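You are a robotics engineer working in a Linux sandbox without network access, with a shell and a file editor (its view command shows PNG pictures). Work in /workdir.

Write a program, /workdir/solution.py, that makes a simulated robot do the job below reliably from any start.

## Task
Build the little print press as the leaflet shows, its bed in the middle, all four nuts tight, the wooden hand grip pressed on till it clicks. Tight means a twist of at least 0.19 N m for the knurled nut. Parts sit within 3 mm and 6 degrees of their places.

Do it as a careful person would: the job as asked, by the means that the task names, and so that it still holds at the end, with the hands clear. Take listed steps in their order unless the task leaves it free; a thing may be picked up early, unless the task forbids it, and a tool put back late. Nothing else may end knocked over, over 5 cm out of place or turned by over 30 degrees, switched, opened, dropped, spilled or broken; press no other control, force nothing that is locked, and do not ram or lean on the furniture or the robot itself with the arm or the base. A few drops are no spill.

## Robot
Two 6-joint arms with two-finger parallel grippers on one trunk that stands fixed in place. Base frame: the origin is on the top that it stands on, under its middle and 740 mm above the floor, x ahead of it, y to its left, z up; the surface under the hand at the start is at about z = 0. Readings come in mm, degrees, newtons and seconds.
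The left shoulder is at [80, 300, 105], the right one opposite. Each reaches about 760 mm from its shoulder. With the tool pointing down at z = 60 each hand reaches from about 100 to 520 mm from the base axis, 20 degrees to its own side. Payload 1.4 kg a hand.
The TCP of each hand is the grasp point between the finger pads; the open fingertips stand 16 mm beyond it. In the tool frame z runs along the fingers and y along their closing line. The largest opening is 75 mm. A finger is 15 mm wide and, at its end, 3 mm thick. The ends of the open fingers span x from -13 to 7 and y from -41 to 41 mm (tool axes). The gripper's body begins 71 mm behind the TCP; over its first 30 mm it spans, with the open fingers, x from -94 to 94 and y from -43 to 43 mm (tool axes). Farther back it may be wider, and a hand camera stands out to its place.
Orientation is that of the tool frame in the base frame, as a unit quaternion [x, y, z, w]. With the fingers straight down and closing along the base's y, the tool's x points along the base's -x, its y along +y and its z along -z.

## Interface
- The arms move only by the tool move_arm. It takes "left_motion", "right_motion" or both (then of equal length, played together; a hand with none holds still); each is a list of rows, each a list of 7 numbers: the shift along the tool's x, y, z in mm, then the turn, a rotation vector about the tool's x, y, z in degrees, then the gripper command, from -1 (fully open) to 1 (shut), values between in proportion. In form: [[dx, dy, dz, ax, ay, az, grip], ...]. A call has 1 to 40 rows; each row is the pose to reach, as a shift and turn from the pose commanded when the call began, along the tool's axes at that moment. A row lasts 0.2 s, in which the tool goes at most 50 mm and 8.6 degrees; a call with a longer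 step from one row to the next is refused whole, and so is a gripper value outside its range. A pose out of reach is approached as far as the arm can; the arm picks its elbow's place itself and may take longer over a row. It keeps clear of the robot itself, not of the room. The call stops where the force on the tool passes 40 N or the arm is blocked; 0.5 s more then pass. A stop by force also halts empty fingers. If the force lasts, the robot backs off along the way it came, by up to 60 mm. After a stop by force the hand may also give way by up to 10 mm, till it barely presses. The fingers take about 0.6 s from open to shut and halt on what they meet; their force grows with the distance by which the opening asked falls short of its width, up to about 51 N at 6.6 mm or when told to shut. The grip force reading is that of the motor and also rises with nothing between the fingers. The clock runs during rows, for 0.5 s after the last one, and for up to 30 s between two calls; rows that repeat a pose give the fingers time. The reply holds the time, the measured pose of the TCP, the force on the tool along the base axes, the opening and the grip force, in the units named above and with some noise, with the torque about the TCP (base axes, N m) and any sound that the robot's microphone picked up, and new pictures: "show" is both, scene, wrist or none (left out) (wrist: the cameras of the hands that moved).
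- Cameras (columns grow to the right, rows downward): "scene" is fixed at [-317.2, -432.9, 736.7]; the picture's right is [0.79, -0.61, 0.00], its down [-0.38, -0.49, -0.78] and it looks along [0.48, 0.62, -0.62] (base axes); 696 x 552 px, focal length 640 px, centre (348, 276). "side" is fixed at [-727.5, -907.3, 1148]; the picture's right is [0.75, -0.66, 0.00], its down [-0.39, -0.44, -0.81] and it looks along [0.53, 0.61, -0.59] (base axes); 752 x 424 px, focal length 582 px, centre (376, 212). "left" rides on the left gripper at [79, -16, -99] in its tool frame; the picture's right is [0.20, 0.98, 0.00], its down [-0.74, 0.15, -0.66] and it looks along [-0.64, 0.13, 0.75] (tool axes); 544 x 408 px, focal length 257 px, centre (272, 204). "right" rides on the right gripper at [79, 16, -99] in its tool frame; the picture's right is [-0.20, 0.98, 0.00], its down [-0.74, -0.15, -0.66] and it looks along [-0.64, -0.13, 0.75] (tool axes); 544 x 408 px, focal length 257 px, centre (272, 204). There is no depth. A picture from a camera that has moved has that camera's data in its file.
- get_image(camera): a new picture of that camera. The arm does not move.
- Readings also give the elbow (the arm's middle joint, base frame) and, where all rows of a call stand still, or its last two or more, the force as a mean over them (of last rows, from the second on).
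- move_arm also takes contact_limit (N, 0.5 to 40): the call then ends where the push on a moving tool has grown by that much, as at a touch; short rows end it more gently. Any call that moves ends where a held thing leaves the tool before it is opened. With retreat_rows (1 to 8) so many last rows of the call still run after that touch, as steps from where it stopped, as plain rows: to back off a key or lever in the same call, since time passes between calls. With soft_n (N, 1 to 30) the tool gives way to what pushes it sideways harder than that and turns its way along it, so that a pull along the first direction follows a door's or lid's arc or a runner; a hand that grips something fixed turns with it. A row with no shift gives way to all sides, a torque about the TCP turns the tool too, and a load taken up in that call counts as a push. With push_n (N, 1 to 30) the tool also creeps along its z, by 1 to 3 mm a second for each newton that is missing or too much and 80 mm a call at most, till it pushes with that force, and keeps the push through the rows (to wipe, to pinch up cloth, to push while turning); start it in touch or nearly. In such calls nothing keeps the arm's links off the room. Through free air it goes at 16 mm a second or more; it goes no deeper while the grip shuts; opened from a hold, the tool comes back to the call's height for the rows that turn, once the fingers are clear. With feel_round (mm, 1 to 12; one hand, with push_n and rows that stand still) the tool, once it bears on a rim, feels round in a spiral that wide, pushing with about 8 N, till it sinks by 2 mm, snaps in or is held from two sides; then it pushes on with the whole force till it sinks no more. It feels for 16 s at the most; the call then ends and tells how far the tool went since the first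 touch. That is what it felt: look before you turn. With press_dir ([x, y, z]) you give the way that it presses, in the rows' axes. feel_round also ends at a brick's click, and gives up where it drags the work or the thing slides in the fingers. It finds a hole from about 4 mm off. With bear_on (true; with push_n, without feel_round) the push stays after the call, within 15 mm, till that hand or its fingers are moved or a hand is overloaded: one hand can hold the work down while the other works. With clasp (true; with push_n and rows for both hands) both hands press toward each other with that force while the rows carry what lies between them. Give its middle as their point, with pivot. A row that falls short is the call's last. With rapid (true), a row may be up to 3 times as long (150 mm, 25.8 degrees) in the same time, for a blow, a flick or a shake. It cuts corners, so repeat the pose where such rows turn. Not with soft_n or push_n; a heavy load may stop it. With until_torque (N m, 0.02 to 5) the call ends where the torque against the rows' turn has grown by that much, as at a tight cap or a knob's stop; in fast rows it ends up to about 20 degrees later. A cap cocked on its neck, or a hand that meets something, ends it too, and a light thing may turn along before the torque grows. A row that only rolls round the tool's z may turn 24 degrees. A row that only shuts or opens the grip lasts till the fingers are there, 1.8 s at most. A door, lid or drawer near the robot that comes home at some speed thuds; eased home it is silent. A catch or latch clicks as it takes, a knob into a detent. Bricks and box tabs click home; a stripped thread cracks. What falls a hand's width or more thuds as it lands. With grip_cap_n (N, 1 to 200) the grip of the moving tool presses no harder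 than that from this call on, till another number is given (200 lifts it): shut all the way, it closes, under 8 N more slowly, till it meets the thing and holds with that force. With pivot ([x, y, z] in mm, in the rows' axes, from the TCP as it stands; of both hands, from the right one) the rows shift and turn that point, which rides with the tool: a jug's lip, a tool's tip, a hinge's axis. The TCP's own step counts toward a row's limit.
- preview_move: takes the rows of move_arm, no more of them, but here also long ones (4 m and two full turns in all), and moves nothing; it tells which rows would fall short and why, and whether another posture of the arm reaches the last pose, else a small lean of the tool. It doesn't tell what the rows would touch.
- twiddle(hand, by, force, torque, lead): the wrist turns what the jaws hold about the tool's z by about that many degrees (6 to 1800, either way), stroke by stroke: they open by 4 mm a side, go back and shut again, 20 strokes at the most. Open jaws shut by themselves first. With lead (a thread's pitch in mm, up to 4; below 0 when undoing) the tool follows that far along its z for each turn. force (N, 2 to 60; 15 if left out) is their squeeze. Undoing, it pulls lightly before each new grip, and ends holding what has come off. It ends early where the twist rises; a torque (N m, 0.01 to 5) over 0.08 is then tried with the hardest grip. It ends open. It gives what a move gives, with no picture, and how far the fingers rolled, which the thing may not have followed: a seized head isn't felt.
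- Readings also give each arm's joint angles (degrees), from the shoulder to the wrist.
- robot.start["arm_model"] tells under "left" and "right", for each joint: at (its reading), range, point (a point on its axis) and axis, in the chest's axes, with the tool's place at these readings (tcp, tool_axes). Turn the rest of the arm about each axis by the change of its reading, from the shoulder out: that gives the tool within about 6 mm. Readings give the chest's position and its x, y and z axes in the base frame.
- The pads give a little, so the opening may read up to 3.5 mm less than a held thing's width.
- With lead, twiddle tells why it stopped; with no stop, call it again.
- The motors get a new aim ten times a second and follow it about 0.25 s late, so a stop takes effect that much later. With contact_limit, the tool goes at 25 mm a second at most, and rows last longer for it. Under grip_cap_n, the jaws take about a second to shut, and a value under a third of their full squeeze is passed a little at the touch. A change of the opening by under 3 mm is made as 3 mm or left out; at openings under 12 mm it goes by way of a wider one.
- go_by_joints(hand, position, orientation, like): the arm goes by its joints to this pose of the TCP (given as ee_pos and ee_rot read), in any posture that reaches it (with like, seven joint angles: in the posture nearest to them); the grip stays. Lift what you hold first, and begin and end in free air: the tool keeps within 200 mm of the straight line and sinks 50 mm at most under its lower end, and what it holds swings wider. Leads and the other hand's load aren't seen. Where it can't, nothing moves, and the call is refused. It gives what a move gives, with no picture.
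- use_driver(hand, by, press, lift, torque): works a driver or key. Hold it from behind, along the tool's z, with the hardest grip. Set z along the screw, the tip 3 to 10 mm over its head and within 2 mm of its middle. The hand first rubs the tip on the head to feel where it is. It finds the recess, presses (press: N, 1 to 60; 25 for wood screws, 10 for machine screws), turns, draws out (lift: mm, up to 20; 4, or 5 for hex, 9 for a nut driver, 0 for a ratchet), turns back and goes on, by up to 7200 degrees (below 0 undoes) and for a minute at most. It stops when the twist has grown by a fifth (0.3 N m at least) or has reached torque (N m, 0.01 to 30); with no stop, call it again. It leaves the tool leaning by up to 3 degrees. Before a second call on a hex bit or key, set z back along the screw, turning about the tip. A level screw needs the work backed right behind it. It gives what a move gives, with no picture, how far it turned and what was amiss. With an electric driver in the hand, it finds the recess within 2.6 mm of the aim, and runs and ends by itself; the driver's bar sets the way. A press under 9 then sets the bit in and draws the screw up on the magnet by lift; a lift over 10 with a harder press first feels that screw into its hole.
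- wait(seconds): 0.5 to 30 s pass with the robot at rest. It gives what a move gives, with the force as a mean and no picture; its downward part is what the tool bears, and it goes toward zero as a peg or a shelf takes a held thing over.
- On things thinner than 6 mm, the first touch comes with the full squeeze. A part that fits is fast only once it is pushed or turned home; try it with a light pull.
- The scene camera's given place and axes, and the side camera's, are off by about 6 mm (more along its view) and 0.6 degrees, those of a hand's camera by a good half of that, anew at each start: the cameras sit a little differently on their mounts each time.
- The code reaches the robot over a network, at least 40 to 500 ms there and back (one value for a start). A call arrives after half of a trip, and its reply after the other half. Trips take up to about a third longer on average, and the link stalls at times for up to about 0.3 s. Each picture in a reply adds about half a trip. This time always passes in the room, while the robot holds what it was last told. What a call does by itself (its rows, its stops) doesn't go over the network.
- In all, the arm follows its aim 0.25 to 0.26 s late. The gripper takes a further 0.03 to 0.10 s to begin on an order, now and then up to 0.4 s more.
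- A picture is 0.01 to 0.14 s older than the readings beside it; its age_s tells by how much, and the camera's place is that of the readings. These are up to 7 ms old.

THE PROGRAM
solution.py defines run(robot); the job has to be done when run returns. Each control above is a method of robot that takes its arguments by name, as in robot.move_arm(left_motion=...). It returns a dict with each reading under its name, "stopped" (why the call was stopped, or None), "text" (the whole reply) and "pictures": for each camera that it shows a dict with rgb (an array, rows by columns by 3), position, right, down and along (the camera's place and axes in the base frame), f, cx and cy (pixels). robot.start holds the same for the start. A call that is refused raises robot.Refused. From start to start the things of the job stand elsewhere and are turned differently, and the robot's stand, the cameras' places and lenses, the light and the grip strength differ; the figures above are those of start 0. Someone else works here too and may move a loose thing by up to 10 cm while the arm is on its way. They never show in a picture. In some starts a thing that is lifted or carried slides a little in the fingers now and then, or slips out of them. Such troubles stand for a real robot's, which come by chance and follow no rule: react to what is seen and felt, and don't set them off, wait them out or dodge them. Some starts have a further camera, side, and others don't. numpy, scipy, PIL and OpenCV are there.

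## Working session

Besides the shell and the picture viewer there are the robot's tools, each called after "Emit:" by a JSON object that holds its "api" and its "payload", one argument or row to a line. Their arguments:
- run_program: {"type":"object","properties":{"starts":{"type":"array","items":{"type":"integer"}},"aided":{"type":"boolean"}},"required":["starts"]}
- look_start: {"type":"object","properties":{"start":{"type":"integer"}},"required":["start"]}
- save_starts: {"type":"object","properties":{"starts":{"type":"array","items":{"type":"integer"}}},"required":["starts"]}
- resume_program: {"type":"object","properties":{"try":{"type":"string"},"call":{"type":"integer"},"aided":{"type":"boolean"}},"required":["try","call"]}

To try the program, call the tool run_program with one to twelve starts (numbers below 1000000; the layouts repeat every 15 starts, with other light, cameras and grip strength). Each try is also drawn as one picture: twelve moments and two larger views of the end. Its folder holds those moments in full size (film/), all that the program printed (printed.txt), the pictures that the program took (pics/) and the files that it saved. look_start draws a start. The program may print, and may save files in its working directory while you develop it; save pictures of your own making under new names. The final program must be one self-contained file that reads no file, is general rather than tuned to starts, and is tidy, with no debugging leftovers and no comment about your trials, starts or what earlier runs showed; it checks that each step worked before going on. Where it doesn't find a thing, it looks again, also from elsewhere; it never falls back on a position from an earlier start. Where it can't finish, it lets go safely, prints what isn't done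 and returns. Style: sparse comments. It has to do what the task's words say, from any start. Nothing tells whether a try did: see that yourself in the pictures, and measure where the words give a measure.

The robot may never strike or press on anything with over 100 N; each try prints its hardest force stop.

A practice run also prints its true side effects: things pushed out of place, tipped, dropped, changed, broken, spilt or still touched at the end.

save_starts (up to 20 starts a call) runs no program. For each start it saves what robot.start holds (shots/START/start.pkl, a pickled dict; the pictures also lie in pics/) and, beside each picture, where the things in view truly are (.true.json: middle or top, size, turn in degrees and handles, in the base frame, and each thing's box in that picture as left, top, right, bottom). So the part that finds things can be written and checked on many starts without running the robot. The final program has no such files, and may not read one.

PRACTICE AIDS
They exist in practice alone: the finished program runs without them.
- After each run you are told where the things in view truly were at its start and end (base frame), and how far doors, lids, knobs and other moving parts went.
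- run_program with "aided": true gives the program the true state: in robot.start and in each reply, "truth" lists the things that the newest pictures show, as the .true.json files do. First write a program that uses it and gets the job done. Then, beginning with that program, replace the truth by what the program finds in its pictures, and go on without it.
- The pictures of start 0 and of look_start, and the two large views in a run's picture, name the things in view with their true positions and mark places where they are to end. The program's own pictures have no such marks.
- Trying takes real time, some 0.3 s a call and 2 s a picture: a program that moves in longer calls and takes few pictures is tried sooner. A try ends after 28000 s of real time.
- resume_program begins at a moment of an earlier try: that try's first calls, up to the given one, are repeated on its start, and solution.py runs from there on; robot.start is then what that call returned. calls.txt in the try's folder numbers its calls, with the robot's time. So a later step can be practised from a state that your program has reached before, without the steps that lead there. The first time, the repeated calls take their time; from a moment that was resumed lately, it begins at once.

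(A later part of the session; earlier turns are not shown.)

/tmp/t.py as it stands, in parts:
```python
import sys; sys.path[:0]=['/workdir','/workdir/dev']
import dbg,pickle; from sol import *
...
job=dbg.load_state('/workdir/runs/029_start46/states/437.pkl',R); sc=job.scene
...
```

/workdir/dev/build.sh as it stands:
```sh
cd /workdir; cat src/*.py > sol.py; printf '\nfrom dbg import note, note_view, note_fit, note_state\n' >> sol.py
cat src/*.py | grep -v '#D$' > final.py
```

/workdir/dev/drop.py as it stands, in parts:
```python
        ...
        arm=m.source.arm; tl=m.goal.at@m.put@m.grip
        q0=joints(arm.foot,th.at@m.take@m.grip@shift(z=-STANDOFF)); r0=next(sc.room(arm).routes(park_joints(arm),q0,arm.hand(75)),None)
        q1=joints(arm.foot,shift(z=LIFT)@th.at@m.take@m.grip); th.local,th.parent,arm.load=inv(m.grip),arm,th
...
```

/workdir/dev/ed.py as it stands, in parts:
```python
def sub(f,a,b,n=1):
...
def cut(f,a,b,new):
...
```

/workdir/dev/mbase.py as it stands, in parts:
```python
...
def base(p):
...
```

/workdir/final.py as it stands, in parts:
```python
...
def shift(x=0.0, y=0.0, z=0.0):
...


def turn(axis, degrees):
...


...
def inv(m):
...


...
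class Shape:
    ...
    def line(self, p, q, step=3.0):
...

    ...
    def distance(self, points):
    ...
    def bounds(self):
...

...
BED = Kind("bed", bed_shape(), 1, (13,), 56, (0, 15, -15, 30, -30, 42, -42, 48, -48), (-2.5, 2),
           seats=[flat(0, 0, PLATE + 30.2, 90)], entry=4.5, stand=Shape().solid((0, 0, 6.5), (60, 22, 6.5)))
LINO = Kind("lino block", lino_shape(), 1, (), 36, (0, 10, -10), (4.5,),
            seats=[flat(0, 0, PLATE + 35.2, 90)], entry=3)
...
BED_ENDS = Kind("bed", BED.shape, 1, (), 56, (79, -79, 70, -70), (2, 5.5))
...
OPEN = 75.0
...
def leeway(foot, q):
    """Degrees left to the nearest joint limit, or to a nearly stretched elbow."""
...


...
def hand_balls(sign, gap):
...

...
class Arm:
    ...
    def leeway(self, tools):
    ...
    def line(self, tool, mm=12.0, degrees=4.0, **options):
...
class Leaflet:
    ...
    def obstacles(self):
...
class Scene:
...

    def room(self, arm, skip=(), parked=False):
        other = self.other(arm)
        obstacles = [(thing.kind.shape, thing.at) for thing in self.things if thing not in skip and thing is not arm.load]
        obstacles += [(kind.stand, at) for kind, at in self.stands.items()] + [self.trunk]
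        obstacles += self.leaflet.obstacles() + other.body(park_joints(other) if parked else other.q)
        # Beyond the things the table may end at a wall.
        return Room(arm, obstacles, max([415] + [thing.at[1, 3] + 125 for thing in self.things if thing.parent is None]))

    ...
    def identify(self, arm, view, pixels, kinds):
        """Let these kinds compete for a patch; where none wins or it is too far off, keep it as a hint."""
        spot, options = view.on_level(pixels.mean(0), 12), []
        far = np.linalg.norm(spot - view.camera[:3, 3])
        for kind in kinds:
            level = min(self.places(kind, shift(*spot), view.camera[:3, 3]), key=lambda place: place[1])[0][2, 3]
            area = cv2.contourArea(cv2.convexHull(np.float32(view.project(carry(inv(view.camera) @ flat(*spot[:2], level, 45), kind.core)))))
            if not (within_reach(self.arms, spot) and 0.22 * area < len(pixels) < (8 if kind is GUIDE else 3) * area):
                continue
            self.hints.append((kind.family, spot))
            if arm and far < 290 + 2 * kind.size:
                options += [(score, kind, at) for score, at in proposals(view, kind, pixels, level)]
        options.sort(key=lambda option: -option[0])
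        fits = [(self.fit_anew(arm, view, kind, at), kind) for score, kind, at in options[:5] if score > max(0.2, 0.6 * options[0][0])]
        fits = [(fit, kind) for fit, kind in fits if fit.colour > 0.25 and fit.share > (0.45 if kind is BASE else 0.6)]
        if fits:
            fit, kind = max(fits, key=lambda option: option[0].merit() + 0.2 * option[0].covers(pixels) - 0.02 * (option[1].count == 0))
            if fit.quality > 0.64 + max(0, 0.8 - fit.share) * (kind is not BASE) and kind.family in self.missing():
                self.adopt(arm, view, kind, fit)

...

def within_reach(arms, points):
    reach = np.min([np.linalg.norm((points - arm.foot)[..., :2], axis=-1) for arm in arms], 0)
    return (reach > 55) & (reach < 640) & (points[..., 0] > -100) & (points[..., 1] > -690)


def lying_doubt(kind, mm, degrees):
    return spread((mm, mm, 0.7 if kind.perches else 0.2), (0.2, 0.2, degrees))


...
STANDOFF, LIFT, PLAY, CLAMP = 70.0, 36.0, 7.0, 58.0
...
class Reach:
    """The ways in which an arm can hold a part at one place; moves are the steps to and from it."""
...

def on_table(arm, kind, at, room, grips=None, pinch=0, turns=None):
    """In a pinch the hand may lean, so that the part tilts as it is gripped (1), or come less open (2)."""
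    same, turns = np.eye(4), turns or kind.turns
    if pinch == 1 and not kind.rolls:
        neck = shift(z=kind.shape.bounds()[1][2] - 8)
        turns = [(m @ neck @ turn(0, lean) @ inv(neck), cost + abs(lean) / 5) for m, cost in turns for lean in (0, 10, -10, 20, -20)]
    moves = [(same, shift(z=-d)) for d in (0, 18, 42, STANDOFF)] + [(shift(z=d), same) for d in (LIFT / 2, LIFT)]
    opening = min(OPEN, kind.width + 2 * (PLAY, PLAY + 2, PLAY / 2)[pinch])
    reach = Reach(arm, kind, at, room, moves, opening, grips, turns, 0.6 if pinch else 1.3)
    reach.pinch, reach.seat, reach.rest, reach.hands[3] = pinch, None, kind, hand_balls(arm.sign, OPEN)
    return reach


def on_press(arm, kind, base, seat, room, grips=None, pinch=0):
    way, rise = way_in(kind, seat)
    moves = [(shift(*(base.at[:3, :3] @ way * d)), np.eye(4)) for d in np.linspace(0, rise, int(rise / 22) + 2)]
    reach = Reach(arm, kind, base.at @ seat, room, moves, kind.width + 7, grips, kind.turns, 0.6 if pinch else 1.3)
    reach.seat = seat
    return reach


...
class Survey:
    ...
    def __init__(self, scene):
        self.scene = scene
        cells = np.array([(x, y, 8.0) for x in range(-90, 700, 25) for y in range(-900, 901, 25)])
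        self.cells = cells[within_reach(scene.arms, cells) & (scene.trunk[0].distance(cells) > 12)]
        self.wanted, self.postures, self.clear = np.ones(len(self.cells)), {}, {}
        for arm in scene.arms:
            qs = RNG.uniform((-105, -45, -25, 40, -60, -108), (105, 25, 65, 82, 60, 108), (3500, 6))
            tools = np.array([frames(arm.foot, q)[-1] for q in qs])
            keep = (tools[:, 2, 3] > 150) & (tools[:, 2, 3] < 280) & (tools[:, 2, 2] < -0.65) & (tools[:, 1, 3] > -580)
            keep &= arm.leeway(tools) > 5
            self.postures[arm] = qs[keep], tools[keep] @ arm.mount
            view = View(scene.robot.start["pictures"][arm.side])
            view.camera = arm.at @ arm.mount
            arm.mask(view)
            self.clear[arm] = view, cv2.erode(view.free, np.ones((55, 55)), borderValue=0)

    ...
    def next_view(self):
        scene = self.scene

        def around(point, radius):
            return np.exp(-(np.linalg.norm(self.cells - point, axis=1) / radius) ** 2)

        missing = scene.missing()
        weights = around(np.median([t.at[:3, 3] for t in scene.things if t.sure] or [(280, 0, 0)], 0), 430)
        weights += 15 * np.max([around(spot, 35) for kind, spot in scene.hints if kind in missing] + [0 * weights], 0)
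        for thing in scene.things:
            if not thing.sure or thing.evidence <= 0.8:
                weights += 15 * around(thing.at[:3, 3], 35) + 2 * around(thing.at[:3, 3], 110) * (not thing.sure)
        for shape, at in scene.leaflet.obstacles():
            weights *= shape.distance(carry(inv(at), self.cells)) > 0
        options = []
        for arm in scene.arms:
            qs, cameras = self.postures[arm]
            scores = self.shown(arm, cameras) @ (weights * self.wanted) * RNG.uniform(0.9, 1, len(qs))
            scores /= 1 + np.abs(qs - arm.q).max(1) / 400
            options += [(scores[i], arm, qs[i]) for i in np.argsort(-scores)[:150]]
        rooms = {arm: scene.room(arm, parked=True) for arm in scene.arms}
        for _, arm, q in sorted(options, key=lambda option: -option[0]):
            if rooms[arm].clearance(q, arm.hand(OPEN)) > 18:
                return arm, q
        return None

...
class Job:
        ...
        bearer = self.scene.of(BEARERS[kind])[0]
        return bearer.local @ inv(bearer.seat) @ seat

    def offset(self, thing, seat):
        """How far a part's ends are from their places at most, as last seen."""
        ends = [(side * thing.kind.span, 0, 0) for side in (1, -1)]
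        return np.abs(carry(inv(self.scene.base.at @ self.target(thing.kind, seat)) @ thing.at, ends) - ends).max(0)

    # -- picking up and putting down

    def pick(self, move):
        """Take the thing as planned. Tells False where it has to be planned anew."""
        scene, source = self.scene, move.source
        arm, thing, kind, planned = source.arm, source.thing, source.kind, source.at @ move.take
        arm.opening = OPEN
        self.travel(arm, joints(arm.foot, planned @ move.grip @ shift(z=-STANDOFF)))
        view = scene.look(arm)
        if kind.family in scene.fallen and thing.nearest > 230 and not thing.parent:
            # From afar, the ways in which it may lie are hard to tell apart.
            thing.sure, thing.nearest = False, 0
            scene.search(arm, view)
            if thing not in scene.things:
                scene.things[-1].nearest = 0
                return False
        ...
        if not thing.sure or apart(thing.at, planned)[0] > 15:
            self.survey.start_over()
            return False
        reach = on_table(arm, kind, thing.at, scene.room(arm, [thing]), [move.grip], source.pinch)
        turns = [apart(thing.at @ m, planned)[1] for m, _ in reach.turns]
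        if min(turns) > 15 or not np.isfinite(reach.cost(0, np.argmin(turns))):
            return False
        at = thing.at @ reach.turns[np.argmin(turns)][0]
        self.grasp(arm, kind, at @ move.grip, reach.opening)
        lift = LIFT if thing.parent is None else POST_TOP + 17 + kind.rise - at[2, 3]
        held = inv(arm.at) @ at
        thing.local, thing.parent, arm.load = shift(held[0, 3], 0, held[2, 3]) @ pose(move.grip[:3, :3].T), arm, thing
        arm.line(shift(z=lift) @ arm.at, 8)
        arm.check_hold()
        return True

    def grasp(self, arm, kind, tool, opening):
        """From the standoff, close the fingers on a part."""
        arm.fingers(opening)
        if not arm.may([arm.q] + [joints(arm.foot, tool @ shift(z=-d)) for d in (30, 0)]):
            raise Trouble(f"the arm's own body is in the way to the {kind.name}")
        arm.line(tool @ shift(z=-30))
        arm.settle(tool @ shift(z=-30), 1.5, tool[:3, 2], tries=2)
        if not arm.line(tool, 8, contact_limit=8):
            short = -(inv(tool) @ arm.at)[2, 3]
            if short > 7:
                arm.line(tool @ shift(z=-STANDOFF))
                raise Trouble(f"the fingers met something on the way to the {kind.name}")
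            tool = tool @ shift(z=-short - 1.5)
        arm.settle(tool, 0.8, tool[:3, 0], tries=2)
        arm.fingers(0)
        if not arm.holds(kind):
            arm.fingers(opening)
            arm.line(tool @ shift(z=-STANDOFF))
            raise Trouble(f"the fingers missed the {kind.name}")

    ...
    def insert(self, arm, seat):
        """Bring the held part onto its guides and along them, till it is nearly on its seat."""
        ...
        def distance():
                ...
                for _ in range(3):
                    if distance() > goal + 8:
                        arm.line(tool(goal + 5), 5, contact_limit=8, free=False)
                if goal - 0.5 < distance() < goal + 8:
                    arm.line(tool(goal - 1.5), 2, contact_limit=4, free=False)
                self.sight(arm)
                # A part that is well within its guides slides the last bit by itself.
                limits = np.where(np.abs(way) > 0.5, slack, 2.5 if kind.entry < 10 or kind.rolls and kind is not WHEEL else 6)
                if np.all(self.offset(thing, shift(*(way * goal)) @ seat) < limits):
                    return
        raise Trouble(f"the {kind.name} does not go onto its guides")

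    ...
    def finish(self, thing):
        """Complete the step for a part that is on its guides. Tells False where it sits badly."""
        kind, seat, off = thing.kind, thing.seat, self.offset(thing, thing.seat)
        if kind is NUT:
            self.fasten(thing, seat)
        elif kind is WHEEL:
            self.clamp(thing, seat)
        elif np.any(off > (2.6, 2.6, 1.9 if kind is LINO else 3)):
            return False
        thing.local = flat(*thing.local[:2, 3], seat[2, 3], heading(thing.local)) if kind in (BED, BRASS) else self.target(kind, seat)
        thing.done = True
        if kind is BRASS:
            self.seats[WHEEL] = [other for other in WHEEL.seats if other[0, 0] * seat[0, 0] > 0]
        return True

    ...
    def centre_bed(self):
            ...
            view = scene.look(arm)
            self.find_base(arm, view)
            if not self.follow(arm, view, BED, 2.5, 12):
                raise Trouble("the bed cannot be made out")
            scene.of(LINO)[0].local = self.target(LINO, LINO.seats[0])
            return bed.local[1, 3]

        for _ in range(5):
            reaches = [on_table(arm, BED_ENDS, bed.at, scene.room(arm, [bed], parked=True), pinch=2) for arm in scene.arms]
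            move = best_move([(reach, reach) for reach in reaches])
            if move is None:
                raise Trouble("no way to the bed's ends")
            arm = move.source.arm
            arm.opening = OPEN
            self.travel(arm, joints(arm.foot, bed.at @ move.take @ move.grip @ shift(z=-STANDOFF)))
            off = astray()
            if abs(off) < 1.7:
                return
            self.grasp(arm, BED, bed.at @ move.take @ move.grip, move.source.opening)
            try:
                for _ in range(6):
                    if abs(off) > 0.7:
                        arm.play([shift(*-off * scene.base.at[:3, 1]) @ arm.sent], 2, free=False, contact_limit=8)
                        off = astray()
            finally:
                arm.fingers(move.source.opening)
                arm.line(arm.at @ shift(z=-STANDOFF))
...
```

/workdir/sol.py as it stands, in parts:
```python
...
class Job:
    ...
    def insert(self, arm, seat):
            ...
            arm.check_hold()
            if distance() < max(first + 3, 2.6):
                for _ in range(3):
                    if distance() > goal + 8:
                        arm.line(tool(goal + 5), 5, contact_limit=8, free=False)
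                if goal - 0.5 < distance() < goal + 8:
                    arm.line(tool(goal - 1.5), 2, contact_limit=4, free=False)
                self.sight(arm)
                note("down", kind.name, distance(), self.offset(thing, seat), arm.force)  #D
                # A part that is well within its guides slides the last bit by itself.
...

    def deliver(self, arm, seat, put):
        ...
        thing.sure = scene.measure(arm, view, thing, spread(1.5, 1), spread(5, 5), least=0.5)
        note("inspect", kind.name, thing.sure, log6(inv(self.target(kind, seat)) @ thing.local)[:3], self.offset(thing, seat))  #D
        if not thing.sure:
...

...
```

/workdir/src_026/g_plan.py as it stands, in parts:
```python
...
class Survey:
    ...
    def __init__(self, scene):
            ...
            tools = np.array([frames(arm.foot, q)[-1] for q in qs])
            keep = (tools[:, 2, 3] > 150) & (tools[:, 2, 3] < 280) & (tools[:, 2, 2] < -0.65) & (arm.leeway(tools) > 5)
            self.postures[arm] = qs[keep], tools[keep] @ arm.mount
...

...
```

```bash
cd /workdir; cat > /tmp/e4.py <<'E'
import sys; sys.path.insert(0,'/workdir/dev')
from ed import *
cut('g','def on_table','def on_press','''def on_table(arm, kind, at, room, grips=None, pinch=0, turns=None):
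    """In a pinch the hand stands off less; it may lean, so that the part tilts as it is gripped (1), or come less open (2)."""
    same, turns, standoff = np.eye(4), turns or kind.turns, 48 if pinch else STANDOFF
    if pinch and not kind.rolls:
        neck, leans = shift(z=kind.shape.bounds()[1][2] - 8), (0, 10, -10, 18, -18, 25, -25) if pinch == 1 else (0, 8, -8)
        turns = [(m @ neck @ turn(0, lean) @ inv(neck), cost + abs(lean) / 5) for m, cost in turns for lean in leans]
    moves = [(same, shift(z=-d)) for d in (0, 18, 38, standoff)] + [(shift(z=d), same) for d in (LIFT / 2, LIFT)]
    opening = min(OPEN, kind.width + 2 * (PLAY, PLAY + 2, PLAY / 2)[pinch])
    reach = Reach(arm, kind, at, room, moves, opening, grips, turns, 0.6 if pinch else 1.3)
    reach.pinch, reach.standoff, reach.seat, reach.rest = pinch, standoff, None, kind
    reach.hands[3] = hand_balls(arm.sign, OPEN)
    return reach


''')
sub('h','planned @ move.grip @ shift(z=-STANDOFF)','planned @ move.grip @ shift(z=-source.standoff)')
sub('h','self.grasp(arm, kind, at @ move.grip, reach.opening)','self.grasp(reach, at @ move.grip)')
sub('h','''    def grasp(self, arm, kind, tool, opening):
        """From the standoff, close the fingers on a part."""
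''','''    def grasp(self, reach, tool):
        """From the standoff, close the fingers on a part."""
        arm, kind, opening, back = reach.arm, reach.kind, reach.opening, tool @ shift(z=-reach.standoff)
''')
sub('h','arm.line(tool @ shift(z=-STANDOFF))','arm.line(back)',0)
sub('h','''            reaches = [on_table(arm, BED_ENDS, bed.at, scene.room(arm, [bed], parked=True), pinch=2) for arm in scene.arms]''','''            reaches = [on_table(arm, BED_ENDS, bed.at, scene.room(arm, [bed], parked=True), opening=63) for arm in scene.arms]''')
sub('h','self.grasp(arm, BED, bed.at @ move.take @ move.grip, move.source.opening)','self.grasp(move.source, bed.at @ move.take @ move.grip)')
sub('g','grips=None, pinch=0, turns=None):','grips=None, pinch=0, turns=None, opening=None):')
sub('g','opening = min(OPEN, kind.width + 2 * (PLAY, PLAY + 2, PLAY / 2)[pinch])','opening = opening or min(OPEN, kind.width + 2 * (PLAY, PLAY + 2, PLAY / 2)[pinch])')
sub('h','''        elif np.any(off > (2.6, 2.6, 1.9 if kind is LINO else 3)):
''','''        elif np.any(off > (2.6, 2.6, 3)) or kind is LINO and self.tilt(thing) > 1.5:
''')
sub('h','''    # -- picking up and putting down
''','''    def tilt(self, thing):
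        return np.degrees(np.arccos(min(1, (inv(self.scene.base.at) @ thing.at)[2, 2])))

    # -- picking up and putting down
''')
sub('h','''                if np.all(self.offset(thing, shift(*(way * goal)) @ seat) < limits):
''','''                if np.all(self.offset(thing, shift(*(way * goal)) @ seat) < limits) and (kind is not LINO or self.tilt(thing) < 2):
''')
sub('h','self.offset(thing, seat), arm.force)  #D','self.offset(thing, seat), arm.force, self.tilt(thing))  #D')
sub('h','[:3], self.offset(thing, seat))  #D','[:3], self.offset(thing, seat), self.tilt(thing))  #D')
# the table's right end
cut('f','def within_reach','def lying_doubt','')
sub('f','''    def room(self''','''    def right_edge(self):
        """Farther to the right there is another table, with things that are not of this job."""
        return min(-690, self.base.at[1, 3] - 600 if self.base else 0)

    def within_reach(self, points):
        reach = np.min([np.linalg.norm((points - arm.foot)[..., :2], axis=-1) for arm in self.arms], 0)
        return (reach > 55) & (reach < 640) & (points[..., 0] > -100) & (points[..., 1] > self.right_edge())

    def room(self''')
sub('f','within_reach(self.arms, spot)','self.within_reach(spot)')
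sub('g','self.cells = cells[within_reach(scene.arms, cells) & (scene.trunk[0].distance(cells) > 12)]','self.cells = cells[scene.trunk[0].distance(cells) > 12]')
sub('g','''        cells = np.array([(x, y, 8.0) for x in range(-90, 700, 25) for y in range(-900, 901, 25)])
''','''        cells = np.array([(x, y, 8.0) for x in range(-90, 700, 25) for y in range(-900, 901, 25) if np.hypot(x - 60, abs(y) - 300) < 640])
''')
sub('g',''' & (tools[:, 1, 3] > -580)
            keep &= arm.leeway(tools) > 5''',''' & (arm.leeway(tools) > 5)''')
sub('g','''        for shape, at in scene.leaflet.obstacles():
            weights *=''','''        weights *= scene.within_reach(self.cells)
        for shape, at in scene.leaflet.obstacles():
            weights *=''')
sub('g','''            scores /= 1 + np.abs(qs - arm.q).max(1) / 400
''','''            scores *= (cameras[:, 1, 3] > scene.right_edge() + 150) / (1 + np.abs(qs - arm.q).max(1) / 400)
''')
E
python /tmp/e4.py && sh dev/build.sh; python dev/lint.py final.py | grep undef; sed -i 's/shift(z=-STANDOFF)); r0/shift(z=-m.source.standoff)); r0/' dev/fake.py dev/drop.py; sed -i 's/(70,75)/(m.source.standoff,75)/' dev/fake.py; python /tmp/t.py; grep -n within_reach dev/*.py
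```

```text
[-26.23 272.43   0.01] 125.03097040589783 [ 0.31 -0.42  0.26 -0.45 -0.69  2.19]
1 [7. 8. 7. 5. 7. 6.] [12. 17. 23.  7. 12. 10.] [-166.  -11.   50.   72.  -16.   70.] [-162.  -11.   39.   83.  -15.   74.] [15.  0. 33.] 6
1 [4. 6. 7. 4. 4. 4.] [ 7. 13. 17.  3.  9.  9.] [-168.  -20.   51.   72.  -14.   67.] [-164.  -19.   40.   83.  -13.   71.] [15.  0. 44.] 4
1 [ 9. 11.  6.  4.  9.  6.] [ 9. 15. 20.  4.  9.  6.] [-163.  -12.   51.   72.  -15.   73.] [-160.  -11.   40.   84.  -14.   76.] [ 7.  0. 33.] 6
1 [4. 5. 6. 4. 4. 4.] [ 9. 16. 20.  4.  9.  4.] [-169.  -10.   50.   72.  -10.   68.] [-167.   -9.   39.   83.   -9.   70.] [-0.  0. 32.] 6
1 [14. 10.  6.  3. 10.  5.] [ 9. 14. 20.  5.  8.  9.] [-159.  -13.   51.   73.  -20.   77.] [-153.  -12.   40.   84.  -19.   82.] [13.  0. 33.] 6
1 [14. 10.  6.  4.  9.  4.] [ 4. 10. 18.  7.  2.  2.] [-130.  -11.   54.   73.   -4.  -77.] [-129.  -10.   43.   84.   -3.  -76.] [-6.  0. 33.] 12
2 [-0.  1.  2.  3. -0. -0.] [ 0.  5. 12. 14.  1.  3.] [148.  15.  44.  74.  16.  17.] [145.  15.  33.  85.  14.  15.] [23.  0. 42.] 0
2 [-0.  1.  2.  3. -0. -0.] [ 0.  5. 11. 14.  1.  2.] [148.  15.  44.  73.  16.  17.] [145.  16.  33.  84.  14.  15.] [23.  0. 37.] 0
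2 [-0.  1.  2.  3. -0. -0.] [ 0.  5. 11. 14.  1.  2.] [148.  17.  45.  71.  16.  17.] [145.  17.  34.  82.  14.  15.] [23.  0. 31.] 0
2 [-1.  0.  2.  2. -1. -1.] [-3.  2.  8. 11. -1.  1.] [149.  13.  46.  73.  17.  18.] [146.  14.  35.  84.  15.  15.] [15.  0. 42.] 0
2 [-1.  0.  2.  2. -1. -1.] [-3.  2.  8. 11. -2.  0.] [149.  14.  46.  72.  17.  18.] [146.  15.  35.  83.  15.  15.] [15.  0. 37.] 0
2 [-1.  0.  2.  2. -1. -1.] [-3.  2.  8. 11. -2. -1.] [149.  15.  46.  70.  17.  18.] [146.  15.  36.  82.  15.  15.] [15.  0. 31.] 0
```

```bash
cd /workdir && ls && wc -l src/* && cat solution.py && cat dev/exp.py && cat dev/build.sh
```

```text
__pycache__
dev
final.py
pics
runs
shots
sol.py
solution.py
src
src_025
src_026
src_ctx4
start0
v
   220 src/a_geom.py
   188 src/b_parts.py
   267 src/c_vision.py
   223 src/d_body.py
   158 src/e_arm.py
   340 src/f_scene.py
   268 src/g_plan.py
   562 src/h_job.py
  2226 total
import sys; sys.path[:0]=['/workdir','/workdir/dev']
import traceback, dbg, seed, exp
from sol import *
def run(robot):
    spy=dbg.Spy(robot)
    try:
        if robot.start['clock']>1: exp.resumed(dbg.load_state(open('/workdir/dev/resume.txt').read().strip(),spy))
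        else: exp.fresh(spy)
    except Exception:
        dbg.note(traceback.format_exc()); print(traceback.format_exc()[-100:])
    finally: spy.save()
import dbg,sol
from dbg import note
from sol import *
def fresh(spy): sol.run(spy)
def resumed(job):
    note('LEFT',job.build())
    for arm in job.scene.arms: job.park(arm)
cd /workdir; cat src/*.py > sol.py; printf '\nfrom dbg import note, note_view, note_fit, note_state\n' >> sol.py
cat src/*.py | grep -v '#D$' > final.py
```

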